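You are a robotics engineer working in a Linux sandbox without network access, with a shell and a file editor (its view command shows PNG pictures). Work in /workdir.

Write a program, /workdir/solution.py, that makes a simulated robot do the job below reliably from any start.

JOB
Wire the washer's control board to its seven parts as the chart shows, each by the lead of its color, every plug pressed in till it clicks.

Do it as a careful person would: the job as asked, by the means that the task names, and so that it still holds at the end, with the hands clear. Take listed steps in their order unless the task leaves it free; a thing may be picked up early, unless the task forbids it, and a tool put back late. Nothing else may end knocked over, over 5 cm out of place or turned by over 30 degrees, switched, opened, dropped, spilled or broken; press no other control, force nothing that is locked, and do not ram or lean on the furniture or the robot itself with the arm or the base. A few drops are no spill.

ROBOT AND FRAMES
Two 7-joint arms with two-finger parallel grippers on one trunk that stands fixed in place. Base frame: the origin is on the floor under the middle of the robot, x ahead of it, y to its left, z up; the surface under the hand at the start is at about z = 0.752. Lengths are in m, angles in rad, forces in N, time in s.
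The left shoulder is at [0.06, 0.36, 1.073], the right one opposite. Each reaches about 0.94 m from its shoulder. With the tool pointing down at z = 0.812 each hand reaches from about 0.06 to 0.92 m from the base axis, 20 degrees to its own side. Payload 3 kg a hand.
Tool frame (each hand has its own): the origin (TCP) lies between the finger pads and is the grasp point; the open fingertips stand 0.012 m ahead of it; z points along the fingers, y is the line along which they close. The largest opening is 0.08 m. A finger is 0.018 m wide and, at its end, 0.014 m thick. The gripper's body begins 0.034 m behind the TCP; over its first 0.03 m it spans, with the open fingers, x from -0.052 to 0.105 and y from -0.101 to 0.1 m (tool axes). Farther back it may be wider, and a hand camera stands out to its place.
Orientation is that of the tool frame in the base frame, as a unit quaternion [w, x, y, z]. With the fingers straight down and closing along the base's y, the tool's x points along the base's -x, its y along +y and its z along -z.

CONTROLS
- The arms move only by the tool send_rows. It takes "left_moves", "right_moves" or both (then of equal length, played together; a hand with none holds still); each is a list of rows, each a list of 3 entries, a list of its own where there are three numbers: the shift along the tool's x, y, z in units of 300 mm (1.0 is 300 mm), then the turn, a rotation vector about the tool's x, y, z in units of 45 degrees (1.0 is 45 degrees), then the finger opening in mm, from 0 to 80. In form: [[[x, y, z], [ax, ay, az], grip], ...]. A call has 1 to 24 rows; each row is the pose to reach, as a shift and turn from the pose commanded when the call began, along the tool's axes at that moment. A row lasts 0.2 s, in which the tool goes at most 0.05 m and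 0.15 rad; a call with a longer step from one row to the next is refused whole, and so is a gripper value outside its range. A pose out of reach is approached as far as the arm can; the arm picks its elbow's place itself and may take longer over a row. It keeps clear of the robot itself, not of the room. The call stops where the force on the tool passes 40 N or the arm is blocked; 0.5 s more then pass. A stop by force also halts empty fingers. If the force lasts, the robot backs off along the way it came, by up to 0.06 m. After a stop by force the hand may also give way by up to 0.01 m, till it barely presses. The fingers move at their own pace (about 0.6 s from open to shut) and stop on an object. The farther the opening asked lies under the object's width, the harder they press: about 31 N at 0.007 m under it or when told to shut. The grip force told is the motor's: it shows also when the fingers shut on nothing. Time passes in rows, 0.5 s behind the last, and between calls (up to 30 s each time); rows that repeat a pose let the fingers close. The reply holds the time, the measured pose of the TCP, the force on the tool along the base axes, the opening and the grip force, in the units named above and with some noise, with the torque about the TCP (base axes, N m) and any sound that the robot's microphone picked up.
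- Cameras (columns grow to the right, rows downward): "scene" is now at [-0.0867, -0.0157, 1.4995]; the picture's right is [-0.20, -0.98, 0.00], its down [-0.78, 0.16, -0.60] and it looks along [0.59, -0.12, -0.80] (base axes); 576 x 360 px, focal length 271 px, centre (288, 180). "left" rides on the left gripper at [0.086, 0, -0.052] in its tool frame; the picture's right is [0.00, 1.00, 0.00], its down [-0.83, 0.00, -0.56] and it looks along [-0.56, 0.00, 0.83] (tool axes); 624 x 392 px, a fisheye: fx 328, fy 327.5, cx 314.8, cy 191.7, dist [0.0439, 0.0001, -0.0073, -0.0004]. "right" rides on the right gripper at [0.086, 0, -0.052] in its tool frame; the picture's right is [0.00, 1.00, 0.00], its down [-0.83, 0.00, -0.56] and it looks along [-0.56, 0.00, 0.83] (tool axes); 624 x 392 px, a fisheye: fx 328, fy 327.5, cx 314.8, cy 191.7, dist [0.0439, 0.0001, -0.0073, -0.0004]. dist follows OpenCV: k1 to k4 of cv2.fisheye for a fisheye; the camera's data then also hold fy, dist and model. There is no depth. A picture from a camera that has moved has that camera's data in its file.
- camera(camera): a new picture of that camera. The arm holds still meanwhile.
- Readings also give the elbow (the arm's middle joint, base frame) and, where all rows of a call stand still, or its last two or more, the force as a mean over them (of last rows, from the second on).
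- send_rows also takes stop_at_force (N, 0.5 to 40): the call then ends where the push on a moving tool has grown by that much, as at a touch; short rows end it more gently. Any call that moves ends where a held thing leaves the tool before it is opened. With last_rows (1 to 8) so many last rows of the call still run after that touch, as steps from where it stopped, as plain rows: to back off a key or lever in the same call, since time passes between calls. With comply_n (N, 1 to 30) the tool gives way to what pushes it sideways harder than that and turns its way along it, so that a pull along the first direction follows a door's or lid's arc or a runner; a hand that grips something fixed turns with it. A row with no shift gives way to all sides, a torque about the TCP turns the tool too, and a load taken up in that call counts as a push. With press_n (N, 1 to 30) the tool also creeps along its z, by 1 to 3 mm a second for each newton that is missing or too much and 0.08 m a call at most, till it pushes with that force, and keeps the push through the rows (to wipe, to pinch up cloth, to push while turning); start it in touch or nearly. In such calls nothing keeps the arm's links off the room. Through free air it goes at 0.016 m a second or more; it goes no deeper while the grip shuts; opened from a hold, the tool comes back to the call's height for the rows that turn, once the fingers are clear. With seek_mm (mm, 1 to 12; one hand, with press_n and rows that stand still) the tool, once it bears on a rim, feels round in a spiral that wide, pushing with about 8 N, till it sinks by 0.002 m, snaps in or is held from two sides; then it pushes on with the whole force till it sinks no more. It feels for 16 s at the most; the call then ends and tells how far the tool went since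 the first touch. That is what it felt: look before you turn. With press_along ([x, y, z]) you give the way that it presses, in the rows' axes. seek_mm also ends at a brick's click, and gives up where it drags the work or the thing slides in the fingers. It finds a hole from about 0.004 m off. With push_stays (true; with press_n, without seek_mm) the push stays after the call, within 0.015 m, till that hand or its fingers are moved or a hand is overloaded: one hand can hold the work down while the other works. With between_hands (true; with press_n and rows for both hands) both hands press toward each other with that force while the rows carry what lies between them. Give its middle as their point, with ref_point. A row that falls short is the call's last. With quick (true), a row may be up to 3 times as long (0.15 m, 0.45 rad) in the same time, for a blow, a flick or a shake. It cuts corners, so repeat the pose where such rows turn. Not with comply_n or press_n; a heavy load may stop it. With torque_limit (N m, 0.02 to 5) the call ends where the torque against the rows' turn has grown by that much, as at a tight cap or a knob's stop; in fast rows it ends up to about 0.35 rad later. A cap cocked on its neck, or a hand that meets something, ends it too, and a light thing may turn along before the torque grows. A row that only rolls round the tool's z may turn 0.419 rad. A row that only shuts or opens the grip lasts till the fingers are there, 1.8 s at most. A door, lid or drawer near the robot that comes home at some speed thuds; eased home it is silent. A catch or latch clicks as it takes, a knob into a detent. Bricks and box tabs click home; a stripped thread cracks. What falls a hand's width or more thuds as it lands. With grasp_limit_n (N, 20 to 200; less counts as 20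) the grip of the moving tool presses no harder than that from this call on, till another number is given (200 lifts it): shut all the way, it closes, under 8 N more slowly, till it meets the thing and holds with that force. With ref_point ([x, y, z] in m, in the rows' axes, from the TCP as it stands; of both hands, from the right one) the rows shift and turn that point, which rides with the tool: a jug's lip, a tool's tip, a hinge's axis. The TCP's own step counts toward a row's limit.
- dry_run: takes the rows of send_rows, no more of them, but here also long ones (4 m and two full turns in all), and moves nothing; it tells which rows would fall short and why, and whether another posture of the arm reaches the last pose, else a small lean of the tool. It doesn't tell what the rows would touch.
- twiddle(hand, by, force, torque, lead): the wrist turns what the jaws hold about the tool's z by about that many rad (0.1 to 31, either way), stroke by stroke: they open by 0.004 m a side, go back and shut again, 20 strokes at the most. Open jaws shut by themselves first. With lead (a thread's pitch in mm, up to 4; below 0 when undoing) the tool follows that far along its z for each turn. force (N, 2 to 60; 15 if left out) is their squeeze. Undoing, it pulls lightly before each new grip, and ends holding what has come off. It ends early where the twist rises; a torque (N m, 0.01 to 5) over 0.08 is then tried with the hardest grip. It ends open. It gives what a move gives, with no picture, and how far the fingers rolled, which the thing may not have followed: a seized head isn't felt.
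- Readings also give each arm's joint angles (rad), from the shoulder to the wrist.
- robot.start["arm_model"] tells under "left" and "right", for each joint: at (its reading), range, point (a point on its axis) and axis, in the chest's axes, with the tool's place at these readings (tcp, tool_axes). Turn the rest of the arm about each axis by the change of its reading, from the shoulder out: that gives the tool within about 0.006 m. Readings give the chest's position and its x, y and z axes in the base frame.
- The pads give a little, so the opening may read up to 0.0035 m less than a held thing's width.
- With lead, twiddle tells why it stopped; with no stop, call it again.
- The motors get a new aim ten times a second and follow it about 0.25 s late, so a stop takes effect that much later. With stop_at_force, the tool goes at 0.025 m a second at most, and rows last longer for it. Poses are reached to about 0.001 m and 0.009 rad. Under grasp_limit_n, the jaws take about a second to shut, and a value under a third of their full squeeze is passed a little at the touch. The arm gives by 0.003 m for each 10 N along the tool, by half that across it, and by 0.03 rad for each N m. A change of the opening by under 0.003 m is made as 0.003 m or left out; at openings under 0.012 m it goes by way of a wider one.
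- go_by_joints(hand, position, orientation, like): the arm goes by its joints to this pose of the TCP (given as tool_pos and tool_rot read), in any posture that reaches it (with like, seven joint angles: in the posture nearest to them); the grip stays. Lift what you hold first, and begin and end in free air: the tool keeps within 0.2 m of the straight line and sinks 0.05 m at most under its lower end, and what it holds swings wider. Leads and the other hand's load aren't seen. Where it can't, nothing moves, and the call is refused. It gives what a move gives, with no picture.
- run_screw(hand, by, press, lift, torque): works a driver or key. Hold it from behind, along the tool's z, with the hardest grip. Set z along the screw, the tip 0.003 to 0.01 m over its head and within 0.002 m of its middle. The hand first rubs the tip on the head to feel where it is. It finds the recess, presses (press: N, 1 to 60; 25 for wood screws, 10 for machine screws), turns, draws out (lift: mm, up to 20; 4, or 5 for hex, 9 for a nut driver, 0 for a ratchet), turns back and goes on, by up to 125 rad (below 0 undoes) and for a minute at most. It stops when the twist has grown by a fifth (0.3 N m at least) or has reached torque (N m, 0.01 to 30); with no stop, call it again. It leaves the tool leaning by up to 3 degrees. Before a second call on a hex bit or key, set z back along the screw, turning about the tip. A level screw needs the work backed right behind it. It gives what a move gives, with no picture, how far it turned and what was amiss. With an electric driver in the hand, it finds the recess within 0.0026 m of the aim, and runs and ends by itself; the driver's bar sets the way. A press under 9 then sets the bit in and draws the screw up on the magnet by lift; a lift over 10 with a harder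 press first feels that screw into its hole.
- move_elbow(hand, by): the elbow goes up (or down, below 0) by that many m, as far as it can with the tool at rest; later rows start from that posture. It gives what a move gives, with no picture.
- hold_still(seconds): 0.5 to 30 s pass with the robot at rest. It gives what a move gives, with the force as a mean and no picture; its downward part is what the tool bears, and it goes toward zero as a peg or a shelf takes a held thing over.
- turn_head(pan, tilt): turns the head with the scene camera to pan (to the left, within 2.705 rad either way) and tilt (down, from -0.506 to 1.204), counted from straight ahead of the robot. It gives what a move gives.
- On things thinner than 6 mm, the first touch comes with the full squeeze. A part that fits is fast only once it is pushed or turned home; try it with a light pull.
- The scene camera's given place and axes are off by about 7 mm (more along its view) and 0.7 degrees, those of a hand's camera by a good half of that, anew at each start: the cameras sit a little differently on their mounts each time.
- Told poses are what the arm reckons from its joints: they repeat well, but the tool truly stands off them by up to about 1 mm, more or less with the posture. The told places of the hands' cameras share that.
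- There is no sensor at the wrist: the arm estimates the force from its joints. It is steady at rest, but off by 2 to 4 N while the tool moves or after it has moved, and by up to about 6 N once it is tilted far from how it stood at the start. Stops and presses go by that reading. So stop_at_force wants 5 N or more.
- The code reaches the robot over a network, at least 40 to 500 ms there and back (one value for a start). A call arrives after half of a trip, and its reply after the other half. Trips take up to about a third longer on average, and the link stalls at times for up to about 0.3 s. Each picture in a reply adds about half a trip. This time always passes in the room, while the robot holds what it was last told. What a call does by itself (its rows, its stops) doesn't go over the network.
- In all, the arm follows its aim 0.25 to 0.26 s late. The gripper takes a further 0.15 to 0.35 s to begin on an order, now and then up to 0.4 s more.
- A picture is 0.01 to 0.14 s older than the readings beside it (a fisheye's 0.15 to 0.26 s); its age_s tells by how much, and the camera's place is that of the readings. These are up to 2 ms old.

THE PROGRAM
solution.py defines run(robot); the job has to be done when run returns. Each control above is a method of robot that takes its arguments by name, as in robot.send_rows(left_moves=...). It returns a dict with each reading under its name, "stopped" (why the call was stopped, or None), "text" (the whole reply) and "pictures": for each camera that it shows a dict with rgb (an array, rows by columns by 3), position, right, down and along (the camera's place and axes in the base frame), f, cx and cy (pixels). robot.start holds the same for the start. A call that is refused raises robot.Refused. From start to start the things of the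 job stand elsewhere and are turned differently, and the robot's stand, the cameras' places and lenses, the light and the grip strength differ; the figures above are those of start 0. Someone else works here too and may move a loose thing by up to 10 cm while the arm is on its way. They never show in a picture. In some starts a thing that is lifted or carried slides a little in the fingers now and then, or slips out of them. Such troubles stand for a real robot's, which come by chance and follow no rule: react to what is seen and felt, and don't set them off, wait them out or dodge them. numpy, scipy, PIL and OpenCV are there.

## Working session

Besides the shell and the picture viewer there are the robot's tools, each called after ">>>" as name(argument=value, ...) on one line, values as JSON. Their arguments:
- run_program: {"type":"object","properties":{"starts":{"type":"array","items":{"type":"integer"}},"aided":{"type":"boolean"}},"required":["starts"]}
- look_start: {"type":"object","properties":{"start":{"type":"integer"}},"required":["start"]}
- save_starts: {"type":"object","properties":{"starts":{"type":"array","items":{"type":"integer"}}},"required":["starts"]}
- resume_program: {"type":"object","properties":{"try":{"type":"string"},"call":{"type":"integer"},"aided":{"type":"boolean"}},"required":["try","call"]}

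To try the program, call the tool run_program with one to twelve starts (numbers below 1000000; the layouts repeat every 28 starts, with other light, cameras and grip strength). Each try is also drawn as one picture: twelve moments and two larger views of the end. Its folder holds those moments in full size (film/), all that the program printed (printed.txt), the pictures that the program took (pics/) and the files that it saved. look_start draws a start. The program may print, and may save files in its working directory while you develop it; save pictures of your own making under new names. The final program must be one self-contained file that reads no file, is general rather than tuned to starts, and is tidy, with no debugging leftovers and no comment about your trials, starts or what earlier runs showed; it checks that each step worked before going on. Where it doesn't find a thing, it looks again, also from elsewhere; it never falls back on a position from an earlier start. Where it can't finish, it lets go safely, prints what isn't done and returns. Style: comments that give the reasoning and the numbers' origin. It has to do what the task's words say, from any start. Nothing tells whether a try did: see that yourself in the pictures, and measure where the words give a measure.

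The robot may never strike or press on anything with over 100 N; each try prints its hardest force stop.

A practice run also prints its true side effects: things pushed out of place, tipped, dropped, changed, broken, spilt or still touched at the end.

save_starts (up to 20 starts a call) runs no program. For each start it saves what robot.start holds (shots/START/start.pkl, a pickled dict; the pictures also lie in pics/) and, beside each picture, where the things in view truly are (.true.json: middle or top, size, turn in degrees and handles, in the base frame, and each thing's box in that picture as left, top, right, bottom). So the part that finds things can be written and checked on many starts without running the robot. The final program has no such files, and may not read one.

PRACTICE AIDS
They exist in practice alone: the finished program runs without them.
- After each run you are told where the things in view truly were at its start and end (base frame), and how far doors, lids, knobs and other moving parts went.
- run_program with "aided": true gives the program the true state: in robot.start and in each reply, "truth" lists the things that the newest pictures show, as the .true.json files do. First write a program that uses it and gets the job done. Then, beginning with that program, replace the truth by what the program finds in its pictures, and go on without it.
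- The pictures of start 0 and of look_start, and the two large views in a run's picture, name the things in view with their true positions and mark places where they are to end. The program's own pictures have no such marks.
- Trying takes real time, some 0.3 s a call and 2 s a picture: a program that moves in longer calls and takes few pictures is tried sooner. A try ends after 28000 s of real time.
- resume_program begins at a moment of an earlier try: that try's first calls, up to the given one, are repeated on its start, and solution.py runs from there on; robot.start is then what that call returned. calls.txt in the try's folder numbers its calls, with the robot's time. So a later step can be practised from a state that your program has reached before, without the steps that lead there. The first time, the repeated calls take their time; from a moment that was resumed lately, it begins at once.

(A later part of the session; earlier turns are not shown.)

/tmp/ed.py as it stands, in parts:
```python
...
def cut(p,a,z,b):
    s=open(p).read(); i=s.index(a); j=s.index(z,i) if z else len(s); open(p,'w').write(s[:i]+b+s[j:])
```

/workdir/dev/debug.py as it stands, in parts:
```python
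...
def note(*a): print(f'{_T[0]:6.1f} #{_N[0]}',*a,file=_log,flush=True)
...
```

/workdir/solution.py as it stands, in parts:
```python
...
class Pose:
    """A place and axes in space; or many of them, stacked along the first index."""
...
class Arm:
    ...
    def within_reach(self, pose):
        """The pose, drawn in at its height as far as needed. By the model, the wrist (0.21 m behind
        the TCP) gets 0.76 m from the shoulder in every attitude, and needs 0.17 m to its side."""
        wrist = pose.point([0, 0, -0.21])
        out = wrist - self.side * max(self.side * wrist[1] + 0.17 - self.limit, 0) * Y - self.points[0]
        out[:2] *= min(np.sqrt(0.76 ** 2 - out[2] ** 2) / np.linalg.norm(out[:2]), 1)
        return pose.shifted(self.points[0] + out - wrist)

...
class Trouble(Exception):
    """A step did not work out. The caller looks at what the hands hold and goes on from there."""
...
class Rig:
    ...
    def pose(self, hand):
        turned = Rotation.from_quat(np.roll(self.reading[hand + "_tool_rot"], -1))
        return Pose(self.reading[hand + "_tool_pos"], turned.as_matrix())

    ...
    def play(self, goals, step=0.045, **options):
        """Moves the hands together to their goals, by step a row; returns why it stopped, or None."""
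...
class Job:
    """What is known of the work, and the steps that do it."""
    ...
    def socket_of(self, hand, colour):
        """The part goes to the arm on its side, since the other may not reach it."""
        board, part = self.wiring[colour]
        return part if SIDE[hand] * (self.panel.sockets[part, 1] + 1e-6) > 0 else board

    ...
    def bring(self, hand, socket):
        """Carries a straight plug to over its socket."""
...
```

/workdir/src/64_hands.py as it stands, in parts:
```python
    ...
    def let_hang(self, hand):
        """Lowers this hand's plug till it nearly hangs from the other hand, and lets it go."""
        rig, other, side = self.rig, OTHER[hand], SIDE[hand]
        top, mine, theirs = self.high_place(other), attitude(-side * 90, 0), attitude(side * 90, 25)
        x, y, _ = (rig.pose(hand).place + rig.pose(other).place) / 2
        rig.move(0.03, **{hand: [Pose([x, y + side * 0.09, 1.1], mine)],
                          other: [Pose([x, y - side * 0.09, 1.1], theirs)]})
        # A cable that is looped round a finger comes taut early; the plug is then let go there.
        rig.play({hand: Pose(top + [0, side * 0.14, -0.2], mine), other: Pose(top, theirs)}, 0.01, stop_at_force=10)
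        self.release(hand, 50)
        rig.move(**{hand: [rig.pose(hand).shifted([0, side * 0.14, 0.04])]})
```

```bash
cd /workdir && cat src/60_job.py src/62_table.py src/66_plugging.py
```

```text
# ---------------------------------------------------------------------------- the job

# The survey's views: the spot looked at (panel frame, y to the hand's own side), distance, yaw and
# pitch. Views that differ in all of these tell a camera's error from the panel's place.
VIEWS = ((0.06, 0.14, 0.34, 0, -20), (0.07, 0.11, 0.31, -70, -10), (0.07, 0.11, 0.31, 70, -10),
         (0.04, 0.05, 0.26, 80, -45), (0.06, -0.08, 0.3, 0, -20), (0.06, 0.05, 0.26, -70, -15),
         (0.02, 0.0, 0.18, 0, 0), (0.14, 0.1, 0.2, 0, 0))


def in_hand(slant, under=0.0):
    """The parameters of gripped() for a plug at that slant, its axis that far under the TCP. With
    the front face 16 mm beyond the TCP, the fingertips stay 4 mm off the socket."""
    x, _, z = turn(rad(slant) * Y) @ [-under, 0, 0.016]
    return np.array([x, z, rad(slant)])


def hand_for(plug, held):
    """The tool's pose in which a plug that is held like this has that pose."""
    return plug @ gripped(held[None]).first().inverse()


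def spun(pose, vector):
    """The pose, turned in its place about its own axes."""
    return Pose(pose.place, pose.axes @ turn(vector))


class Job:
    """What is known of the work, and the steps that do it."""

    def __init__(self, robot):
        self.rig = Rig(robot)
        self.panel = self.chart = self.wiring = None
        self.bare = {}              # per hand, its pictures of the panel without leads
        self.seated = set()         # the sockets whose plugs have clicked
        self.doubtful = set()       # those of them that may have come loose again
        self.held = {}              # per hand, oldest grip first: as for gripped(), or None if just anyhow
        self.straight = set()       # the hands whose plugs are ready to go in
        self.tries = Counter()      # how often a colour was picked, or a socket was tried
        self.slips = self.setbacks = 0      # for the report: plugs lost from the fingers, and failed steps
        self.random = np.random.default_rng(0)

    def shut_on_body(self, hand):
        """Shuts the fingers, and tells whether they read a body's 16 mm less the pads' give."""
        self.rig.set_grip(hand, 0)
        return 0.0135 < self.rig.width(hand) < 0.0175

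    def has_lost_plug(self, hand):
        """The fingers stay driven shut, so without a plug they close further than its thinnest part allows."""
        return self.rig.width(hand) < 0.006

    def release(self, hand, opening):
        self.rig.set_grip(hand, opening)
        self.held.pop(hand, None)
        self.straight.discard(hand)

    # ------------------------------------------------------------------------ the survey

    def rough_panel(self):
        """The head's camera is too coarse to be sure of the holes; it only tells where to look first."""
        guess, _ = find_panel(Picture(self.rig.robot.camera(camera="scene")["pictures"]["scene"]))
        for x, y in [guess.world([0.06, 0.05, 0])[:2]] + [(x, y) for x in (0.5, 0.7) for y in (0, 0.2, -0.2)]:
            panel, holes = find_panel(self.rig.view("left", np.array([x, y, TABLE_Z + 0.045]), 0.36, 0, -20))
            if holes > 11:          # lettering and dark parts may mimic many holes, but not nearly all 14
                return panel
        raise Trouble("the panel was not found")

    def view_panel(self, hand, views, aside=0.0):
        side, panel = SIDE[hand], self.panel
        self.rig.grip[hand] = 80
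        return [self.rig.view(hand, panel.world([u, side * (v + aside), 0.045]), far, panel.yaw + side * yaw, pitch)
                for u, v, far, yaw, pitch in views]

    def survey(self):
        """Measures the panel and the hand cameras' mounts, and reads the chart."""
        rig = self.rig
        rig.park(*HANDS)
        for aside in (0, -0.05, 0.03):
            self.panel = self.rough_panel()
            for hand in HANDS:
                self.bare[hand] = self.view_panel(hand, VIEWS, aside)
                rig.park(hand)
            fit = calibrate(self.bare, self.panel)
            if fit:
                break
        else:
            raise Trouble("the sockets could not be measured")
        self.panel, rig.mount = fit
        rig.over_table = max(PARKED, self.panel.origin[0] + 0.02)
        for hand, arm in rig.arms.items():
            arm.limit, arm.sill = ROOM + arm.side * self.panel.origin[1], SILL + self.panel.origin[:2]
            rig.white[hand] = white_of(self.bare[hand][4], self.panel)
            self.bare[hand] = [Picture(view.data, rig.mount[hand], rig.white[hand]) for view in self.bare[hand][:3]]
        behind = self.panel.world([0.3, 0, 0.15])       # the chart stands behind the parts
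        for distance, pitch in ((0.36, 25), (0.42, 10), (0.32, 18)):
            for hand in HANDS:
                picture = rig.view(hand, behind, distance, self.panel.yaw - SIDE[hand] * 10, pitch)
                rig.park(hand)
                found = read_chart(picture, self.panel)
                if found:
                    self.wiring, self.chart = found
                    return
        raise Trouble("the chart could not be read")

    def clears_chart(self, pose):
        """The sheet is 0.4 m wide and 0.28 m high and leans back by 30 degrees; 12 mm are kept from it."""
        x, y, height = self.chart.local(pose.point(HAND_POINTS)).T
        return not ((x > 0.58 * height - 0.055) & (x < 0.25) & (abs(y) < 0.215) & (height < 0.29)).any()

    def has_room(self, pose, margin=0.02):
        """Whether a hand in this pose keeps off the table, the chart, the sockets and their plugs."""
        # A socket with its part is up to 32 mm wide; a seated plug's boot ends 33 mm over it.
        corners = np.array([[x, y, z] for x in (-0.016, 0.016) for y in (-0.016, 0.016) for z in (0, -0.02)])
        boots = self.panel.sockets[list(self.seated)] + 0.033 * Z
        posts = pose.inverse().point(np.concatenate([*(self.panel.sockets[:, None] + corners), boots]))[:, None]
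        struck = ((posts > HAND_BOXES[:, 0] - margin) & (posts < HAND_BOXES[:, 1] + margin)).all(-1).any()
        return not struck and self.clears_chart(pose) and self.panel.local(pose.point(HAND_POINTS))[:, 2].min() > -0.004

    # ------------------------------------------------------------------------ off the table

    def on_bare_table(self, point):
        """The table's edge is 0.16 m before the board, the parts hide 0.04 m behind the plate, and
        the chart's stand is 0.4 m wide."""
        u, v, _ = self.panel.local(point)
        x, y, _ = self.chart.local(point)
        return u > -0.15 and not (on_plate(u, v) or on_plate(u - 0.04, v) or (-0.04 < x < 0.4 and abs(y) < 0.2))

    def look_down(self, hand, target, distance):
        """From as steeply above as the arm reaches (0.55 m from the shoulder it must begin to lean),
        and from farther off where the chart is in the way."""
        rig = self.rig
        far = np.linalg.norm((target - rig.arms[hand].points[0])[:2])
        turned = self.panel.yaw, np.clip(-25 + 150 * (far - 0.55), -25, 15)
        at, count = between(hand, rig.pose(hand), rig.viewpoint(hand, target, distance, *turned), 0.02)
        if not all(self.clears_chart(at((k + 1) / count)) for k in range(count)):
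            rig.park(hand)
            distance = 0.42
        return rig.view(hand, target, distance, *turned)

    def lying_near(self, hand, u, v):
        """The plugs of the loose leads that lie round (u, v), as (cost, colour, parameters), the
        best first. Cheap are those that drag nothing along and have room for the fingers."""
        panel = self.panel
        target, span = panel.world([u, v, 0]), np.arange(-0.34, 0.34, 0.001)
        picture = self.look_down(hand, target, 0.42)
        found = {}
        for colour in self.loose_leads():
            ends = [values for values in lying_plugs(picture, colour, panel, target[0] + span, target[1] + span)
                    if self.on_bare_table(np.r_[values[:2], panel.table])][:2]
            if ends:
                found[colour] = np.array(ends)
        outline = np.array([[0, y, z] for y in (-0.008, 0.008) for z in np.linspace(-BODY_LENGTH, NOSE_LENGTH, 6)])
        plate = level_grid(span[::5], span[::5], 0.0)
        outlines = [panel.lying(end[None]).first().point(outline) for ends in found.values() for end in ends]
        taken = np.concatenate(outlines + [panel.world(plate[on_plate(plate[..., 0], plate[..., 1])])])
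        choices = []
        for colour, ends in found.items():
            tangled = [0] * len(ends)
            if len(found) > 1:          # a lead lies in a U whose middle is 85 mm behind its plugs
                plugs = panel.lying(ends)
                picture = self.look_down(hand, (plugs.place - 0.085 * plugs.axes[..., 2]).mean(0), 0.24)
                tangled = tangles(picture, colour, panel, ends, set(found) - {colour})
            for values, tangle in zip(ends, tangled):
                # The open fingers take up 27 mm to each side and, at a slant, 19 mm along the body.
                _, y, z = panel.lying(values[None]).first().inverse().point(taken).T
                crowding = ramp(np.minimum(0.029 - abs(y), 0.021 - abs(z + 0.016))[abs(y) > 0.009].max(), 0, 0.006)
                variety = 2 * self.tries[colour] * self.random.random()     # so that a failed pick is not just repeated
                choices.append((tangle + 1.5 * crowding + variety, colour, values))
        return sorted(choices, key=lambda choice: choice[0])

    def plan_grasp(self, hand, choices):
        """The best plug with a way to take it: (colour, parameters, the tool's pose in the plug's
        frame, held as for gripped()), or None. The slanted grip is the one that can be straightened;
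        any other costs a change of hands. A lean about the plug's axis gains reach."""
        ways = [(0.1 * (lean != 0), lean, 45, 0) for lean in (0, 12, -12)]
        ways += [(0.7 + abs(slant - 90) / 200 + abs(lean) / 100, lean, slant, flip)
                 for lean in (0, 14, -14) for slant in (90, 65, 112) for flip in (0, np.pi)]
        plans = [(cost + way[0], colour, values, way[1:]) for cost, colour, values in choices for way in ways]
        for _, colour, values, (lean, slant, flip) in sorted(plans, key=lambda plan: plan[0]):
            held = in_hand(slant, 0.0075 + abs(lean) / 5000)        # keeps the lower fingertip off the table
            hold = spun(hand_for(Pose(np.zeros(3), turn(rad(lean) * Z)), held), flip * Z)
            grasp = self.panel.lying(values[None]).first() @ hold
            if self.has_room(grasp) and self.rig.reaches(hand, [grasp.shifted(Z * 0.15), grasp]):
                return colour, values, hold, held if slant == 45 else None
        return None

    def take(self, hand, colour, values, hold):
        """Grips a lying plug after a close look at it."""
        rig = self.rig
        grasp = self.panel.lying(values[None]).first() @ hold
        rig.grip[hand] = 44
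        rig.move(**{hand: [grasp.shifted(Z * 0.15), grasp.shifted(Z * 0.055)]})
        picture, spread = rig.look(hand), np.array([0.003, 0.003, 0.1])
        plug, score, _ = fit_plug([(picture, likeness(picture, colour))], self.panel.lying, values, spread)
        if score < 0.45:
            raise Trouble("the plug is no longer where it was")
        grasp = plug @ hold
        rig.grip[hand] = 23         # 3.5 mm to each side of the body: a wider hand would meet its neighbours
        rig.move(**{hand: [grasp.shifted(Z * 0.04), grasp.shifted(Z * 0.022)]})
        if rig.feel(hand, grasp, 8) > 0.005:
            rig.set_grip(hand, 56)          # a finger that stands on a neighbour may drag it aside
            raise Trouble("something lies in the fingers' way")
        if not self.shut_on_body(hand):
            rig.set_grip(hand, 40)
            raise Trouble("the fingers did not close on the plug alone")

    def pick(self, hand, colour, values, hold, held):
        """Takes a lying plug and lifts its lead clear of the others."""
        rig = self.rig
        self.tries[colour] += 1
        self.take(hand, colour, values, hold)
        self.held[hand] = held
        # A cable that lay across this one ends up on the shoulder of the hanging plug, on the side
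        # where its nose was. So the plug is lifted just off the table where the U's bend was, and
        # carried on that way, out from under it; but never toward the table's near edge.
        start = rig.pose(hand).place
        out = unit(np.array([max(-np.cos(values[2]), 0), -np.sin(values[2]), 0]))
        upright = attitude(SIDE[hand] * 60, -15)

        def over(by, height, axes=upright):
            return rig.arms[hand].within_reach(Pose(np.r_[(start + by * out)[:2], self.panel.table + height], axes))

        rig.move(0.025, **{hand: [over(0.05, 0.14, rig.pose(hand).axes), over(0.09, 0.25), over(0.09, 0.355)]})
        rig.move(0.02, **{hand: [over(0.2, 0.36)]})
        rig.move(0.03, **{hand: [over(0.12, 0.46)]})

    def lay_down(self, hand):
        """Lays the hanging lead out on the table, from beside the panel outward, and lets it go."""
        rig, side = self.rig, SIDE[hand]
        u = min(self.random.uniform(0, 0.15), 0.62 - self.panel.origin[0])
        axes = attitude(-side * 90, -20)
        # The lower plug lands when the hand is 0.3 m up; from there the hand draws the cable out.
        path = [Pose(self.panel.world([u, side * v, height]), axes)
                for v, height in ((0.31, 0.42), (0.3, 0.3), (0.36, 0.16), (0.44, 0.05))]
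        rig.move(0.025, **{hand: path})
        rig.feel(hand, path[-1].shifted(-0.025 * Z), 8)
        self.release(hand, 50)
        rig.move(**{hand: [path[-1].shifted(0.08 * Z)]})

    def grasp_cable(self, hand, cable, others):
        """A pose for gripping a cable where it runs level and alone, or None."""
        ways = []
        for point in self.random.permutation(cable)[:200]:
            near = np.linalg.norm(cable - point, axis=1)
            middle = cable[near < 0.008].mean(0)
            spreads, axes = np.linalg.eigh(np.cov(np.r_[cable[near < 0.02], [point]][:, :2].T))
            # 40 mm of a cable spread by 11 mm along it and 1 mm across; lettering is shorter and wider.
            if spreads[1] < 0.008 ** 2 or spreads[0] > 0.002 ** 2:
                continue
            # The blurred rim of a cable may pass for another colour, but with fewer points.
            if (np.linalg.norm(others - point, axis=1) < 0.008).sum() > (near < 0.008).sum():
                continue
            gap = np.linalg.norm((others - middle)[:, :2], axis=1).min(initial=0.03)
            place, heading = middle + 0.009 * Z, np.degrees(np.arctan2(axes[1, 1], axes[0, 1]))
            for askew in (0, 20, -20, 40, -40):
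                cost = abs(askew) / 40 - 100 * gap
                ways += [(cost + self.random.random(), Pose(place, attitude(heading + askew + flip, pitch)))
                         for flip in (0, 180) for pitch in (0, -15)]
        for _, grasp in [way for way in sorted(ways, key=lambda way: way[0]) if self.has_room(way[1], 0.004)][:40]:
            if self.rig.reaches(hand, [grasp.shifted(Z * 0.15), grasp]):
                return grasp.shifted(-0.004 * Z)
        return None

    def find_cable(self, hand, colour, anywhere):
        """Looks over the panel, and with anywhere also beside it, for a place to grip this cable."""
        for aside in (0, 0.17) if anywhere else (0,):
            pictures = self.view_panel(hand, VIEWS[:3], aside)
            if aside:
                cables = {c: lying_cable(pictures, self.panel, c) for c in COLOURS}
            else:
                cables = {c: cable_points(pictures, self.bare[hand], self.panel, c) for c in COLOURS}
            cable = cables.pop(colour)
            u, v, _ = self.panel.local(cable).T
            if anywhere or on_plate(u, v).sum() > 100:      # 1 cm of cable gives some 200 points
                usable = (u > -0.16) & (u < 0.28)           # from the table's edge to before the chart
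                grasp = self.grasp_cable(hand, cable[usable], np.concatenate(list(cables.values())))
                if grasp:
                    return grasp
        return None

    def fetch(self, hand, colour, anywhere):
        """Moves a lead whose plugs cannot be taken where they lie to the bare table, by its cable.
        False if this hand finds nothing to take hold of."""
        rig, grasp = self.rig, self.find_cable(hand, colour, anywhere)
        if not grasp:
            return False
        rig.grip[hand] = 20
        rig.move(**{hand: [grasp.shifted(Z * 0.15), grasp.shifted(Z * 0.03)]})
        try:
            if rig.feel(hand, grasp, 6) > 0.01:
                raise Trouble("something lies in the fingers' way")
            rig.set_grip(hand, 0)
            if not 0.0008 < rig.width(hand) < 0.007:        # a cable reads 2 mm, and may lie double
                raise Trouble("the cable was missed")
            if rig.feel(hand, rig.arms[hand].within_reach(grasp.shifted(Z * 0.3)), 6) > 0.02:
                rig.feel(hand, grasp, 6)
                raise Trouble("the cable does not come freely")
            self.lay_down(hand)
        finally:
            self.release(hand, 26)
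        return True

    # ------------------------------------------------------------------------ plugging in

    def socket_of(self, hand, colour):
        """The part goes to the arm on its side, since the other may not reach it."""
        board, part = self.wiring[colour]
        return part if SIDE[hand] * (self.panel.sockets[part, 1] + 1e-6) > 0 else board

    def home(self, hand, socket):
        """The tool's pose with a straight plug seated. The cable leaves at the hand's back and keeps
        that bend, so the back is turned to the other row: then no cable falls over a socket."""
        poses = [hand_for(Pose(self.panel.sockets[socket], attitude(self.panel.yaw + yaw, 0)), in_hand(0))
                 for yaw in (0, 180)]
        return poses[socket >= 7 and self.clears_chart(poses[1])]

    def bring(self, hand, socket):
        """Carries a straight plug to over its socket."""
        rig, other, side = self.rig, OTHER[hand], SIDE[hand]
        home, now = self.home(hand, socket), rig.pose(hand)
        over, above = home.shifted(Z * 0.06), rig.arms[hand].within_reach(home.shifted(Z * 0.17))
        if apart(now, over)[0] < 0.06:
            return
        if other in self.held:
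            # The other hand follows 0.18 m aside: the cable is 0.28 m long, and the hands need 0.13 m.
            wait = Pose(self.panel.world([0.075, SOCKETS[socket, 1] - side * 0.18, 0.18]), attitude(side * 90, 25))
            beside = Pose([now.place[0], now.place[1] - side * 0.18, 1.02], wait.axes)
            rig.move(0.035, **{hand: [Pose(np.r_[now.place[:2], 1.1], now.axes), above, over],
                               other: [beside, wait.shifted(Z * 0.08), wait]})
        else:
            rig.park(other)
            # Down first, then round, with the cable hanging clear of the fingers.
            place = now.place + [0, -side * 0.03, -0.03]
            turning = [rig.arms[hand].within_reach(Pose(place, axes)) for axes in (attitude(side * 55, 0), home.axes)]
            rig.move(0.035, **{hand: turning + [above.shifted(Z * -0.05), over]})

    def press(self, hand, force, **options):
        """Presses down, and tells whether a plug clicked."""
        rows = {hand + "_moves": [[[0, 0, 0], [0, 0, 0], 0]] * 8}
        self.rig.call("send_rows", **rows, press_n=force, **options)
        return self.rig.heard("snap")

    def press_hard(self, hand):
        """The arm bends aside under load and jams the nose, so here the hand gives way sideways."""
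        clicked = self.press(hand, 30, comply_n=2)
        self.press(hand, 1, comply_n=2)
        return clicked

    def withdraw(self, hand):
        """Lets a seated plug go; the fingers open just enough to pass it, as its neighbours stand close."""
        self.release(hand, 26)
        now = self.rig.pose(hand)
        self.rig.move(0.02, **{hand: [now.shifted(Z * 0.05), self.rig.arms[hand].within_reach(now.shifted(Z * 0.14))]})

    def insert(self, hand, colour):
        """Presses this hand's straight plug into its socket till it clicks, and lets it go."""
        rig, socket = self.rig, self.socket_of(hand, colour)
        home = self.home(hand, socket)
        self.bring(hand, socket)
        self.tries[socket] += 1
        rig.move(0.02, **{hand: [home.shifted(Z * (NOSE_LENGTH + 0.02))]})
        if self.tries[socket] % 2 == 0:
            # A cable may lie across the hole: the nose comes down 10 mm beside it and sweeps it off.
            aside = self.panel.axes @ [0.01 if socket >= 7 else -0.01, 0.01 if self.tries[socket] % 4 else -0.01, 0]
            rig.move(**{hand: [rig.pose(hand).shifted(aside)]})
            rig.feel(hand, home.shifted(aside + Z * (NOSE_LENGTH - 0.004)), 6)
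            mouth = Pose(np.r_[home.place[:2], rig.pose(hand).place[2] + 0.002], home.axes)
            rig.move(0.005, **{hand: [mouth.shifted(aside), mouth.shifted(-0.4 * aside), mouth]})
        left = rig.feel(hand, home, 6, enough=NOSE_LENGTH)
        if self.has_lost_plug(hand):
            rig.play({hand: rig.pose(hand).shifted(Z * 0.06)}, 0.01)
            raise Trouble("the plug slipped out on the way")
        # Push fits take up to 25 N. Where the nose is held up over the mouth, something lies there.
        clicked = left < NOSE_LENGTH + 0.004 and self.press(hand, 27, seek_mm=4)
        if not clicked and rig.pose(hand).place[2] - home.place[2] < NOSE_LENGTH - 0.003:
            clicked = self.press_hard(hand)
        if not clicked:
            rig.play({hand: rig.pose(hand).shifted(Z * 0.03)}, 0.01)
            if self.tries[socket] % 2 == 0:         # it may have slid in the fingers: back to the vise
                self.straight.discard(hand)
            raise Trouble("the plug did not click")
        self.seated.add(socket)
        self.withdraw(hand)

    def grip_seated(self, hand, socket):
        """Grips the plug in a socket from above, and tells whether there was one."""
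        rig, grasp = self.rig, self.home(hand, socket)
        rig.park(*HANDS)
        rig.grip[hand] = 28
        rig.move(**{hand: [rig.arms[hand].within_reach(grasp.shifted(Z * 0.2)), grasp.shifted(Z * 0.05)]})
        if rig.feel(hand, grasp, 10) > 0.004:
            raise Trouble("something lies in the fingers' way")
        if self.shut_on_body(hand):
            return True
        self.withdraw(hand)
        return False

    def unplug(self, hand, colour):
        """Draws a lead out again whose other end got loose: hanging, that end can be caught."""
        rig, socket = self.rig, self.socket_of(hand, colour)
        if not self.grip_seated(hand, socket):
            self.inspect()
            raise Trouble("the seated plug was missed")
        popped, grasp = rig.popped, rig.pose(hand)
        rig.play({hand: grasp.shifted(Z * 0.025)}, 0.004)
        rig.popped = popped         # this one was meant
        if rig.pose(hand).place[2] - grasp.place[2] < NOSE_LENGTH:
            self.withdraw(hand)
            self.doubtful.add(socket)
            raise Trouble("the plug does not come out")
        self.held[hand] = in_hand(0)
        self.seated.discard(socket)
        rig.move(0.02, **{hand: [rig.arms[hand].within_reach(grasp.shifted(Z * 0.38))]})

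    def inspect(self):
        """Looks whether the plugs that clicked are still in their sockets, and feels for those in
        doubt, pressing them once more."""
        rig, pictures = self.rig, []
        if rig.popped:
            self.doubtful, rig.popped = set(self.seated), False
        for hand in HANDS:
            rig.park(OTHER[hand])
            rig.grip[hand] = 80
            pictures.append(rig.view(hand, self.panel.world([0.11, SIDE[hand] * 0.06, 0.05]), 0.3, self.panel.yaw, -15))
        for colour in COLOURS:
            for hand in HANDS:
                socket = self.socket_of(hand, colour)
                plug = Pose(self.panel.sockets[[socket]], [attitude(self.panel.yaw, 0)])
                # Cables across a plug may hide two thirds of its outline; an empty socket has none.
                seen = max(outline_score([(p, likeness(p, colour))], plug, 0.003)[0] for p in pictures) > 0.22
                if socket in self.seated and (socket in self.doubtful or not seen):
                    self.doubtful.add(socket)
                    with suppress(Trouble):
                        if self.grip_seated(hand, socket):
                            self.press_hard(hand)
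                            self.withdraw(hand)
                        else:
                            self.seated.discard(socket)
                        self.doubtful.discard(socket)
        rig.park(*HANDS)
```

```bash
cd /workdir && sed -n '93,135p' runs/032_start22/log.txt | cut -c1-230; echo ...; grep -n "let_hang" runs/032_start22/log.txt | tail -8 | cut -c1-200; echo; grep -c "let_hang" runs/02[89]_start*/log.txt runs/030*/log.txt 2>/dev/null; grep "TROUBLE in let_hang" runs/029_start*/log.txt runs/030*/log.txt | cut -c1-170 | awk -F: '{print $1}' | uniq -c; cat dev/mock.py | head -120
```

```text
 446.4 #250 let_hang left
 447.4 #251    swing left off 0.4 dq 0.02 None
 448.5 #252    swing left off 0.8 dq 0.01 None
 449.6 #253    swing left off 0.5 dq 0.06 None
 450.6 #254    swing left off 0.5 dq 0.06 None
 452.6 #255    play left miss [ -22.1    4.2 -143. ] [-0.001  0.007  0.836] [0.6, 1.7, 0.3] [0.937, 1.232, -0.538, 0.445, 0.511, 1.524, -0.019] the left hand fell short by 0.145 m and 0.84 rad
 452.6 #255    play right miss [ 20.5  -2.9 -90.8] [-0.     0.006 -0.003] [1.6, 0.6, 0.4] [0.031, 0.276, -0.237, 1.883, 0.543, 1.15, -2.033] the left hand fell short by 0.145 m and 0.84 rad
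 452.6 #255  TROUBLE in let_hang : the left hand fell short by 0.145 m and 0.84 rad
 452.6 #255 let_hang left
 453.8 #256    swing left off 0.2 dq 0.1 None
 455.0 #257    swing left off 0.2 dq 0.28 None
 456.2 #258    swing left off 0.5 dq 0.47 None
 457.3 #259    play left miss [ -21.3    4.8 -133.5] [-0.003  0.006  0.783] [1.7, 2.5, 1.1] [0.932, 1.211, -0.508, 0.454, 0.482, 1.529, -0.072] the left hand fell short by 0.135 m and 0.78 rad
 457.3 #259    play right miss [ 17.7  -2.3 -75.9] [-0.     0.006 -0.003] [1.2, -0.8, -1.4] [0.033, 0.248, -0.239, 1.883, 0.531, 1.173, -2.018] the left hand fell short by 0.135 m and 0.78 rad
 457.3 #259  TROUBLE in let_hang : the left hand fell short by 0.135 m and 0.78 rad
 457.3 #259 let_hang left
 458.6 #260    swing left off 0.2 dq 0.13 None
 459.9 #261    swing left off 0.3 dq 0.33 None
 461.2 #262    swing left off 0.7 dq 0.49 None
 462.2 #263    play left miss [ -19.8    5.3 -122.6] [-0.004  0.007  0.723] [-0.1, 2.6, 0.7] [0.932, 1.201, -0.525, 0.449, 0.494, 1.546, -0.134] the left hand fell short by 0.124 m and 0.72 rad
 462.2 #263    play right miss [ 16.4  -3.3 -63.2] [-0.     0.006 -0.003] [-0.2, -0.6, -0.8] [0.033, 0.225, -0.241, 1.881, 0.52, 1.192, -2.004] the left hand fell short by 0.124 m and 0.72 rad
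 462.2 #263  TROUBLE in let_hang : the left hand fell short by 0.124 m and 0.72 rad
 462.2 #263 step_back green
 462.2 #263 let_hang left
 463.2 #264    play left miss [ -17.9    4.8 -118.1] [-0.007  0.007  0.691] [0.7, 1.0, 0.1] [0.934, 1.183, -0.504, 0.469, 0.473, 1.539, -0.168] the left hand fell short by 0.120 m and 0.69 rad
 463.2 #264    play right miss [ 14.7  -3.8 -52.8] [-0.    -0.002 -0.002] [1.6, 0.4, -1.1] [0.035, 0.199, -0.243, 1.89, 0.513, 1.199, -1.998] the left hand fell short by 0.120 m and 0.69 rad
 463.2 #264  TROUBLE in let_hang : the left hand fell short by 0.120 m and 0.69 rad
 463.2 #264  TROUBLE in step_back : the left hand fell short by 0.120 m and 0.69 rad
 463.2 #264 let_hang left
 464.1 #265    play left miss [ -17.     4.8 -114. ] [-0.007  0.007  0.664] [0.8, 1.0, -0.4] [0.934, 1.175, -0.504, 0.471, 0.471, 1.546, -0.194] the left hand fell short by 0.115 m and 0.66 rad
 464.1 #265    play right miss [ 12.6  -3.7 -41.8] [-0.    -0.002 -0.002] [1.5, 1.2, -1.3] [0.035, 0.178, -0.243, 1.892, 0.503, 1.215, -1.986] the left hand fell short by 0.115 m and 0.66 rad
 464.1 #265  TROUBLE in let_hang : the left hand fell short by 0.115 m and 0.66 rad
 464.1 #265 let_hang left
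 465.0 #266    swing left off 0.4 dq 0.06 None
 466.0 #267    play left miss [ -14.8    4.2 -110.7] [-0.007  0.007  0.639] [1.4, 3.0, -0.3] [0.93, 1.155, -0.468, 0.492, 0.435, 1.536, -0.216] the left hand fell short by 0.112 m and 0.64 rad
 466.0 #267    play right miss [ 12.   -3.1 -33.6] [-0.    -0.002 -0.002] [0.2, 2.2, -0.6] [0.037, 0.161, -0.243, 1.894, 0.497, 1.227, -1.976] the left hand fell short by 0.112 m and 0.64 rad
 466.0 #267  TROUBLE in let_hang : the left hand fell short by 0.112 m and 0.64 rad
 466.0 #267 let_hang left
 466.9 #268    play left miss [ -14.3    4.7 -104.8] [-0.009  0.009  0.601] [1.0, 3.1, 1.4] [0.916, 1.162, -0.45, 0.459, 0.422, 1.557, -0.246] the left hand fell short by 0.106 m and 0.60 rad
 466.9 #268    play right miss [ 10.6  -2.3 -26.7] [-0.    -0.002 -0.002] [2.2, 0.1, -1.6] [0.038, 0.147, -0.243, 1.895, 0.492, 1.236, -1.967] the left hand fell short by 0.106 m and 0.60 rad
 466.9 #268  TROUBLE in let_hang : the left hand fell short by 0.106 m and 0.60 rad
 466.9 #268 let_hang left
 468.1 #269    play left miss [-12.4   4.7 -99.8] [-0.01   0.007  0.578] [0.5, 1.2, 0.0] [0.904, 1.171, -0.438, 0.426, 0.412, 1.578, -0.265] the left hand fell short by 0.101 m and 0.58 rad
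...
166: 479.5 #279 let_hang left
169: 480.4 #280  TROUBLE in let_hang : the left hand fell short by 0.072 m and 0.41 rad
171: 480.4 #280 let_hang left
174: 481.3 #281  TROUBLE in let_hang : the left hand fell short by 0.070 m and 0.39 rad
175: 481.3 #281 let_hang left
178: 482.3 #282 TROUBLE DROP left green ['left', 'right'] ['let_hang', 'advance'] [ 0.01 -0.1   0.3 ]
181: 486.5 #285  TROUBLE in let_hang : the left hand fell short by 0.066 m and 0.37 rad
873:3371.0 #1886 let_hang right

runs/029_start0/log.txt:1
runs/029_start13/log.txt:0
runs/029_start20/log.txt:1
runs/029_start22/log.txt:0
runs/029_start23/log.txt:2
runs/029_start24/log.txt:0
runs/029_start25/log.txt:0
runs/029_start26/log.txt:0
runs/029_start27/log.txt:0
runs/029_start5/log.txt:1
runs/029_start7/log.txt:0
runs/029_start9/log.txt:0
runs/030_start1/log.txt:0
runs/030_start10/log.txt:0
runs/030_start100/log.txt:1
runs/030_start12/log.txt:0
runs/030_start19/log.txt:0
runs/030_start21/log.txt:0
runs/030_start3/log.txt:2
runs/030_start9/log.txt:0
# offline run of the choreography on the arm model (no vision, no leads)
exec(open('/workdir/dev/off.py').read())
ST=pickle.load(open('/workdir/shots/0/start.pkl','rb'))
WIRING=dict(red=(2,8),orange=(3,12),yellow=(1,7),green=(6,11),blue=(4,10),purple=(0,9),black=(5,13))
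class Fake:
    class Refused(Exception): pass
    def __init__(s,start,py):
        s.start=dict(start); s.A={h:Arm(start,h) for h in HANDS}; s.q={h:np.array(start[h+'_joint angles']) for h in HANDS}; s.w={h:.08 for h in HANDS}
        s.px,s.py=py; s.sill=9; s.out=-9; s.swings=0; s.log=[]; s.calls=0; s.start.update(s.reply()); s.low=9
    def pose(s,h): return s.A[h].links(s.q[h][None])[0].first()
    def reply(s,heard=None):
        r=dict(stopped=None,heard=heard,text='',time=0)
        for h in HANDS:
            P=s.pose(h); r[h+'_tool_pos']=P.place; r[h+'_tool_rot']=np.roll(Rotation.from_matrix(P.axes).as_quat(),1); r[h+'_joint angles']=s.q[h].copy(); r[h+'_grip_width']=s.w[h]
        return r
    def note(s,h):
        T,P,A=s.A[h].links(s.q[h][None]); sd=SIDE[h]
        o=max((sd*P[0,[3,5],1]+.065*abs(A[0,[3,5],1])+.065).max(),(sd*T.first().point(HAND_POINTS)[:,1]).max())-sd*s.py
        if h=='left': s.sill=min(s.sill,np.linalg.norm(np.maximum(((P[0,1]+.075*A[0,1])[:2]-s.px*X[:2]-s.py*Y[:2]-SILL)*[1,-1],0))-.065)
        s.out=max(s.out,o); s.low=min(s.low,P[0,3,2])
    def send_rows(s,**k):
        s.calls+=1
        hs=[h for h in HANDS if h+'_moves' in k]; P={h:s.pose(h) for h in hs}
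        for i in range(len(k[hs[0]+'_moves'])):
            bad=False
            for h in hs:
                r=k[h+'_moves'][i]; g=P[h]@Pose(np.array(r[0])*.3,turn(np.array(r[1])*rad(45)))
                s.q[h]=s.A[h].toward(s.q[h][None],g)[0][0]; s.w[h]=max(r[2]/1000,s.shut[h]) if r[2]==0 else r[2]/1000; s.note(h)
                a,b=apart(s.pose(h),g)
                if a>.003 or b>.02:
                    s.q[h]=s.A[h].toward(s.q[h][None],g)[0][0]; a,b=apart(s.pose(h),g); bad|=a>.003 or b>.02
            if bad: break
        return s.reply('snap' if 'press_n' in k else None)
    shut={'left':.0155,'right':.0155}
    def go_by_joints(s,hand,position,orientation,like):
        g=Pose(position,Rotation.from_quat(np.roll(orientation,-1)).as_matrix()); q=np.array(like,float)[None]
        for _ in range(5): q=s.A[hand].toward(q,g)[0]
        q0=s.q[hand]; big=abs(q[0]-q0).max()>.5
        for t in np.linspace(0,1,8 if big else 2)[1:]: s.q[hand]=q0+t*(q[0]-q0); s.note(hand)
        if big: s.log.append(('reset',hand,np.round(q0,1).tolist()))
        s.swings+=1; return s.reply()
    def hold_still(s,seconds): return s.reply()
_w=Rig.width
def width(self,hand):
    if sys._getframe(1).f_code.co_name=='straighten' and self.robot.w[hand]<.02: return self.robot.nose
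    return _w(self,hand)
Rig.width=width; Rig.look=lambda self,hand:None
likeness=lambda *a,**k:None
RND=np.random.default_rng(1)
def fit_plug(views,poses,start,spread,trust=0): return poses(start[None]).first(),.9,start
KINK=[0]
def loose_plug(views,places):
    a=RND.uniform(0,6.3); v=np.r_[places.mean(0)+RND.normal(0,.012,3),RND.uniform(0,2),KINK[0]*np.cos(a),KINK[0]*np.sin(a)]; return loose(v[None]).first(),.9,v
def layout(s):
    st=pickle.load(open(f'/workdir/shots/{s}/start.pkl','rb')); pn,_=find_panel(Picture(st['pictures']['scene']))
    return st,np.round((pn.values[:2]-[.005,0])*20)/20+[.005,0]
def job_for(s,xy=None):
    st,p=layout(s); p=p if xy is None else xy
    f=Fake(st,p); j=Job(f); j.panel=Panel(*p,.7395,0); j.chart=Panel(p[0]+.36,p[1],.74,0); j.wiring=WIRING
    return j,f
_play=Rig.play
def play(self,goals,*a,**k):
    r=_play(self,goals,*a,**k)
    if r:
        fr=sys._getframe(1)
        while fr.f_code.co_name in('move','feel'): fr=fr.f_back
        h='left' if 'left' in r else 'right'
        self.robot.log.append((fr.f_code.co_name,fr.f_lineno,r[4:22],np.round(goals[h].place,2).tolist(),np.round(self.robot.q[h],1).tolist()))
    return r
Rig.play=play
def lead(j,f,hand,colour,values):
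    f.nose=RND.choice([.0075,.011]); f.log.append(colour)
    j.look_down(hand,j.panel.world([.08,SIDE[hand]*.33,0]),.42); j.look_down(hand,np.r_[values[0],values[1]+SIDE[hand]*.085,.74],.24)
    plan=j.plan_grasp(hand,[(0,colour,values)])
    if not plan: f.log.append('NO PLAN'); return
    if plan[-1] is None: f.log.append('loose')
    try: j.pick(hand,*plan)
    except Trouble as t: f.log.append(('pick',str(t)))
    try: j.wire(colour)
    except Trouble as t: f.log.append(('WIRE',str(t))); j.held={}; j.straight=set(); j.rig.park(*HANDS)
def whole(xy,s=0):
    j,f=job_for(s,xy)
    for h in HANDS: j.rig.arms[h].limit=ROOM+SIDE[h]*xy[1]; j.rig.arms[h].sill=SILL+xy
    j.rig.park(*HANDS)
    for hand,colour,u in (('left','blue',-.08),('left','orange',.03),('left','yellow',.12),('left','green',.24),('right','purple',-.08),('right','red',.05),('right','black',.15)):
        sd=SIDE[hand]; lead(j,f,hand,colour,np.array([xy[0]+u+RND.normal(0,.02),xy[1]+sd*RND.uniform(.25,.34),-sd*rad(90)+RND.uniform(-.5,.5)]))
    out=[];c=None
    for l in f.log:
        if l in COLOURS: c=l
        elif not out or (c,l[:3])!=(out[-1][0],out[-1][1][:3]): out.append((c,l))
    print(xy,'out',round(f.out,3),'sill',round(f.sill,3),'low',round(f.low,2),'swings',f.swings,'calls',f.calls,'open',j.open_leads())
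    for o in out[:int(os.environ.get('N',6))]: print('    ',o)
if __name__=='__main__':
    for xy in eval(sys.argv[1]) if len(sys.argv)>1 else [(.355,.05),(.405,-.15),(.605,-.1),(.605,0),(.505,-.1)]: whole(np.array(xy))
```

```bash
cd /workdir && ls dev && cat dev/debug.py | cut -c1-260 && head -c 1500 dev/e15.py && for f in dev/e*.py; do echo "$f: $(head -1 $f | cut -c1-150)"; done; cat dev/ed.py; cat dev/mk.sh
```

```text
base.py
cache9.py
cal0.npy
cal9.pkl
cam.py
debug.py
e1.py
e10.py
e11.py
e12.py
e13.py
e14.py
e15.py
e16.py
e2.py
e3.py
e4.py
e5.py
e6.py
e7.py
e8.py
e9.py
ed.py
ends.py
fits.py
ikfit.py
mk.sh
mock.py
mont.py
off.py
pics.py
reach.py
runs.py
s15.py
t1.py
t10.py
t11.py
t12.py
t13.py
t14.py
t15.py
t16.py
t17.py
t18.py
t19.py
t2.py
t20.py
t21.py
t22.py
t23.py
t24.py
t25.py
t3.py
t30.py
t31.py
t32.py
t33.py
t34.py
t35.py
t4.py
t5.py
t6.py
t7.py
t8.py
t9.py
t_fetch.py
t_fetch2.py
t_fetch3.py
t_fetch4.py
tr.sh

# ---- debug hooks (development builds only)
import time as _time, pickle as _pickle
_log=open('log.txt','w'); _T=[0.0]; _N=[0]; _fits=[]; _K={'left':0,'right':0}
np.set_printoptions(precision=4,suppress=True,linewidth=200)
def note(*a): print(f'{_T[0]:6.1f} #{_N[0]}',*a,file=_log,flush=True)
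_call=Rig.call
def _c(self,control,**k):
    try: r=_call(self,control,**k)
    except Trouble as t: note('   REFUSED',t); raise
    _T[0]=r['time']; _N[0]+=1
    f={h:np.round(r[h+'_wrist_force']) for h in HANDS}
    low=min(r[h+'_elbow'][2] for h in HANDS)
    if low<0.9: note('   ELBOW',r['left_elbow'],r['right_elbow'])
    if 'leant' in r['text']: note('   LEANT',control,r['text'][r['text'].index('leant')-40:][:200])
    if control=='go_by_joints':
        h=k['hand']; note('   swing',h,'off',np.round(1000*np.linalg.norm(np.array(r[h+'_tool_pos'])-k['position']),1),'dq',np.round(np.abs(np.array(r[h+'_joint angles'])-k['like']).max(),2),r['stopped'])
    elif r['stopped'] or r.get('heard') or control!='send_rows' or 'press_n' in k or max(np.linalg.norm(v) for v in f.values())>12:
        note('  ',control,[x[0] for x in k if x[-5:]=='moves'],'stopped:',str(r['stopped']).split('; the commanded')[0].replace('the force on the tool changed by as much as was asked','TOUCH').replace('it sank and bears again, or is held from two sides','SANK'
    return r
Rig.call=_c
_look=Rig.look; _reach=Rig.reaches
_pics=[]
def _l(self,hand):
    import sys
    p=_look(self,hand); _N[0]+=1; _K[hand]+=1; p.name=f'{hand}{_K[hand]}'; p.cal=(self.mount[hand],self.white[hand])
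    f=sys._getframe(1)
    while f.f_code.co_name in('view','look_down','<listcomp>'): f=f.f_back
    _pics.append((p.name,f.f_code.co_name,_C[0],_N[0],p.cal,{h:(self.pose(h).place,self.pose(h).axes) for h in HANDS})); _pickle.dump(_pics,open('pics.pkl','wb'))
    return p
Rig.look=_l
_sg=Rig.set_grip
def _s(self,hand,o):
    _sg(self,hand,o)
    if o==0: note('   shut',hand,round(self.width(hand)*1000,1))
Rig.set_grip=_s
_fit=fit_plug
def fit_plug(views,poses,start,spread,*a,**k):
    P,sc,v=_fit(views,poses,start,spread,*a,**k)
    import sys; who=sys._getframe(1).f_code.co_name
    if who=='<genexpr>': who=sys._getframe(2).f_code.co_name
    if who not in('lying_plugs','<listcomp>','loose_plug'):
        note('   fit',who,[getattr(w[0],'name','') for w in views],round(sc,2),'start',np.round(start,4),'->',np.round(v,4))
        _fits.append(dict(who=who,views=[(w[0].name,w[0].cal) for w in views],place=P.place,axes=P.axes,score=sc,values=v,start=start,colour=_C[0]))
        _pickle.dump(_fits,open('fits.pkl','wb'))
    return P,sc,v
_C=[None]
def _wrap(name):
    f=getattr(Job,name)
    def g(self,*a,**k):
        note(name,*[x for x in a if isinstance(x,(str,int,np.ndarray))])
        for x in a:
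            if isinstance(x,str) and x in COLOURS: _C[0]=x
        try: return f(self,*a,**k)
        except Trouble as t: note(' TROUBLE in',name,':',t); raise
    setattr(Job,name,g)
for _n in ('survey','take','pick','let_hang','lay_down','step_back','shed','straighten','catch','insert','unplug','wire','inspect','fetch','grip_seated'):
    if hasattr(Job,_n): _wrap(_n)
_cal=calibrate
def calibrate(*a):
    r=_cal(*a); note('calibrate',r and r[0].values); return r
_play=Rig.play
def _p(self,paths,*a,**k):
    r=_play(self,paths,*a,**k)
    if r:
        for h in paths: note('   play',h,'miss',np.round((self.pose(h).place-paths[h].place)*1000,1),np.round(turn_vector(self.pose(h).axes@paths[h].axes.T),3),*([] if 'as was asked' in r else [self.reading[h+'_wrist_force'],self.reading[h+'_joint angles'],r[:
    return r
Rig.play=_p
_la=Job.lying_near
def _la2(self,*a):
    r=_la(self,*a); note('lying',a[:3],[(round(float(c),2),n,np.round(v,3).tolist()) for c,n,v in r]); return r
Job.lying_near=_la2

_pg=Job.plan_grasp
def _pg2(self,*a):
    n=_N[0]; r=_pg(self,*a); note('plan',r and (r[0],r[1],r[3]),'dry runs',_N[0]-n); return r
Job.plan_grasp=_pg2
_fp=find_panel
def find_panel(p):
    r=_fp(p); note('holes',round(float(r[1]),1)); return r
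_sv=Job.survey
def _sv2(self):
    _sv(self); _pickle.dump(dict(panel=self.panel.values,chart=self.chart.values,wiring=self.wiring,mount=self.rig.mount,white=self.rig.white),open('survey.pkl','wb'))
Job.survey=_sv2
_lp=loose_plug
def loose_plug(views,places):
    P,sc,v=_lp(views,places); note('   fit loose',[getattr(w[0],'name','') for w in views],round(sc,2),np.round(v,4)); return P,sc,v
_call2=Rig.call; _Q=[]
def _c2(self,control,**k):
    import sys
    q0={h:self.reading[h+'_joint angles'] for h in HANDS}; p0={h:(self.pose(h).place,self.pose(h).axes) for h in HANDS}
    r=_call2(self,control,**k)
    f=sys._getframe(1); names=[]
    while f: names.append(f.f_code.co_name); f=f.f_back
    _Q.append(dict(n=_N[0],control=control,k=k,q0=q0,p0=p0,q1={h:r[h+'_joint angles'] for h in HANDS},elbow={h:r[h+'_elbow'] for h in HANDS},stopped=r['stopped'],who=[n for n in names if n[0]!='_' and n!='g'][:5],text=r['text'] if control!='send_rows' or 'shor
    if len(_Q)%50==0: _pickle.dump(_Q,open('calls.pkl','wb'))
    return r
Rig.call=_c2

_br=Job.bring
def _br2(self,hand,socket):
    _br(self,hand,socket)
    if self.tries[socket]: self.rig.look(hand)
Job.bring=_br2
_run=run
def run(robot):
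    _run(robot)
    _pickle.dump(_Q,open('calls.pkl','wb'))
    for c in ('scene',): robot.camera(camera=c)

_gc=Job.grasp_cable
def _gc2(self,hand,cable,others):
    g=_gc(self,hand,cable,others); note('   cable',len(cable),len(others),g and (self.panel.local(g.place),g.axes[:,1],g.axes[:,2])); return g
Job.grasp_cable=_gc2
# twin experiment: each lead's plugs are first pushed together, then the program has to get it; after the pick it is laid away
_pick=Job.pick; _seen=set(); _done=set()
def _pk(self,hand,colour,values,hold,held):
    rig=self.rig
    if colour not in _seen:
        _seen.add(colour)
        ends=[v for c,n,v in _LAST[0] if n==colour and not np.allclose(v,values)]
        if ends:
            self.take(hand,colour,values,hold)
            d=np.r_[ends[0][:2]-values[:2],0]; d=d-unit(d)*.0165; P=rig.pose(hand)
            rig.move(.01,**{hand:[P.shifted(d+.002*Z)]}); rig.set_grip(hand,19); rig.move(.02,**{hand:[P.shifted(d+.05*Z)]})
            # the finger has shoved the twin on: squeeze both together
            rig.set_grip(hand,75); c=P.shifted(d+unit(d)*.014)
            rig.move(**{hand:[c.shifted(.04*Z)]}); rig.feel(hand,c.shifted(.002*Z),8); rig.set_grip(hand,34); rig.set_grip(hand,50); rig.move(.02,**{hand:[c.shifted(.08*Z)]})
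            note('TWINNED',colour); raise Trouble('twinned')
    _pick(self,hand,colour,values,hold,held)
    note('GOT',colour,self.tries[colour])
Job.pick=_pk
_LAST=[None]; _ln=Job.lying_near
def _ln2(self,*a):
    _LAST[0]=_ln(self,*a); return _LAST[0]
Job.lying_near=_ln2
dev/e1.py: def run(robot):
dev/e10.py: def run(robot):
dev/e11.py: def run(robot):
dev/e12.py: # drop experiment: wires some leads, then lets leads fall over the panel
dev/e13.py: # twin experiment: each lead's plugs are first pushed together, then the program has to get it; after the pick it is laid away
dev/e14.py: # random-slip experiment: up to four times a held plug is let fall after a random move
dev/e15.py: # twin experiment: each lead's plugs are first pushed together, then the program has to get it; after the pick it is laid away
dev/e16.py: # twin experiment: each lead's plugs are first pushed together, then the program has to get it; after the pick it is laid away
dev/e2.py: def run(robot):
dev/e3.py: def rep(tag,o,h='right'):
dev/e4.py: def rep(tag,o,h='right'):
dev/e5.py: SOCK=np.array([[0,0.042*(3-i),0.779] for i in range(7)]+[[0.155,0.062*(3-i),0.7985] for i in range(7)])
dev/e6.py: import re
dev/e7.py: def run(robot):
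dev/e8.py: def run(robot):
dev/e9.py: def run(robot):
dev/ed.py: def sub(p,a,b):
dev/ends.py: # ends.py RUN: the last left-hand picture of each start
def sub(p,a,b):
    s=open(p).read(); assert s.count(a)==1,(p,a[:40],s.count(a)); open(p,'w').write(s.replace(a,b))
def cut(p,a,z,b):
    s=open(p).read(); i=s.index(a); j=s.index(z,i) if z else len(s); open(p,'w').write(s[:i]+b+s[j:])
#!/bin/bash
# mk.sh [extra files]: concatenates src/* (and the extra dev files) into solution.py
cd /workdir; cat src/*.py "$@" > solution.py; python3 -m py_compile solution.py && rm -rf __pycache__ && wc -l solution.py
```

```bash
cd /workdir && cp solution.py keep/solution032clean.py && python3 - <<'E'
exec(open('dev/ed.py').read())
cut('src/64_hands.py',"        x, y, _ = (rig.pose(hand).place + rig.pose(other).place) / 2\n","        # A cable that is looped",
'''        here, there = rig.pose(hand).place, rig.pose(other).place
        middle = np.r_[(here + there)[:2] / 2, 1.1]
        # The hands part before they come level, or the lower one's body would meet the upper.
        for half in ([0, side * 0.09, (here - there)[2] / 4], [0, side * 0.09, 0]):
            rig.play({hand: rig.arms[hand].within_reach(Pose(middle + half, mine)),
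                      other: rig.arms[other].within_reach(Pose(middle - half, theirs))}, 0.03)
''')
E
cat > dev/e17.py <<'E'
# let_hang experiment: loose grips with all facings, and give-ups over the socket
_pick=Job.pick; _R=np.random.default_rng(int(_time.time())%1000); _gave=set()
def _pk(self,hand,colour,values,hold,held):
    _pick(self,hand,colour,values,hold,held)
    if self.tries[colour]==1:
        self.held[hand]=None; self.tries['catch',colour]=int(_R.choice([0,2,2,3,4])); note('LOOSE facing',self.tries['catch',colour])
Job.pick=_pk
_ins=Job.insert
def _in(self,hand,colour):
    if len(self.held)==2 and colour not in _gave and _R.random()<.5:
        _gave.add(colour); self.bring(hand,self.socket_of(hand,colour)); self.straight.discard(hand); note('GIVEUP',self.socket_of(hand,colour)); raise Trouble('forced')
    _gave.add(colour); _ins(self,hand,colour)
Job.insert=_in
E
dev/mk.sh dev/debug.py dev/e17.py; sed -n '/def let_hang/,$p' src/64_hands.py
```

```text
1605 solution.py
    def let_hang(self, hand):
        """Lowers this hand's plug till it nearly hangs from the other hand, and lets it go."""
        rig, other, side = self.rig, OTHER[hand], SIDE[hand]
        top, mine, theirs = self.high_place(other), attitude(-side * 90, 0), attitude(side * 90, 25)
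        here, there = rig.pose(hand).place, rig.pose(other).place
        middle = np.r_[(here + there)[:2] / 2, 1.1]
        # The hands part before they come level, or the lower one's body would meet the upper.
        for half in ([0, side * 0.09, (here - there)[2] / 4], [0, side * 0.09, 0]):
            rig.play({hand: rig.arms[hand].within_reach(Pose(middle + half, mine)),
                      other: rig.arms[other].within_reach(Pose(middle - half, theirs))}, 0.03)
        # A cable that is looped round a finger comes taut early; the plug is then let go there.
        rig.play({hand: Pose(top + [0, side * 0.14, -0.2], mine), other: Pose(top, theirs)}, 0.01, stop_at_force=10)
        self.release(hand, 50)
        rig.move(**{hand: [rig.pose(hand).shifted([0, side * 0.14, 0.04])]})
```

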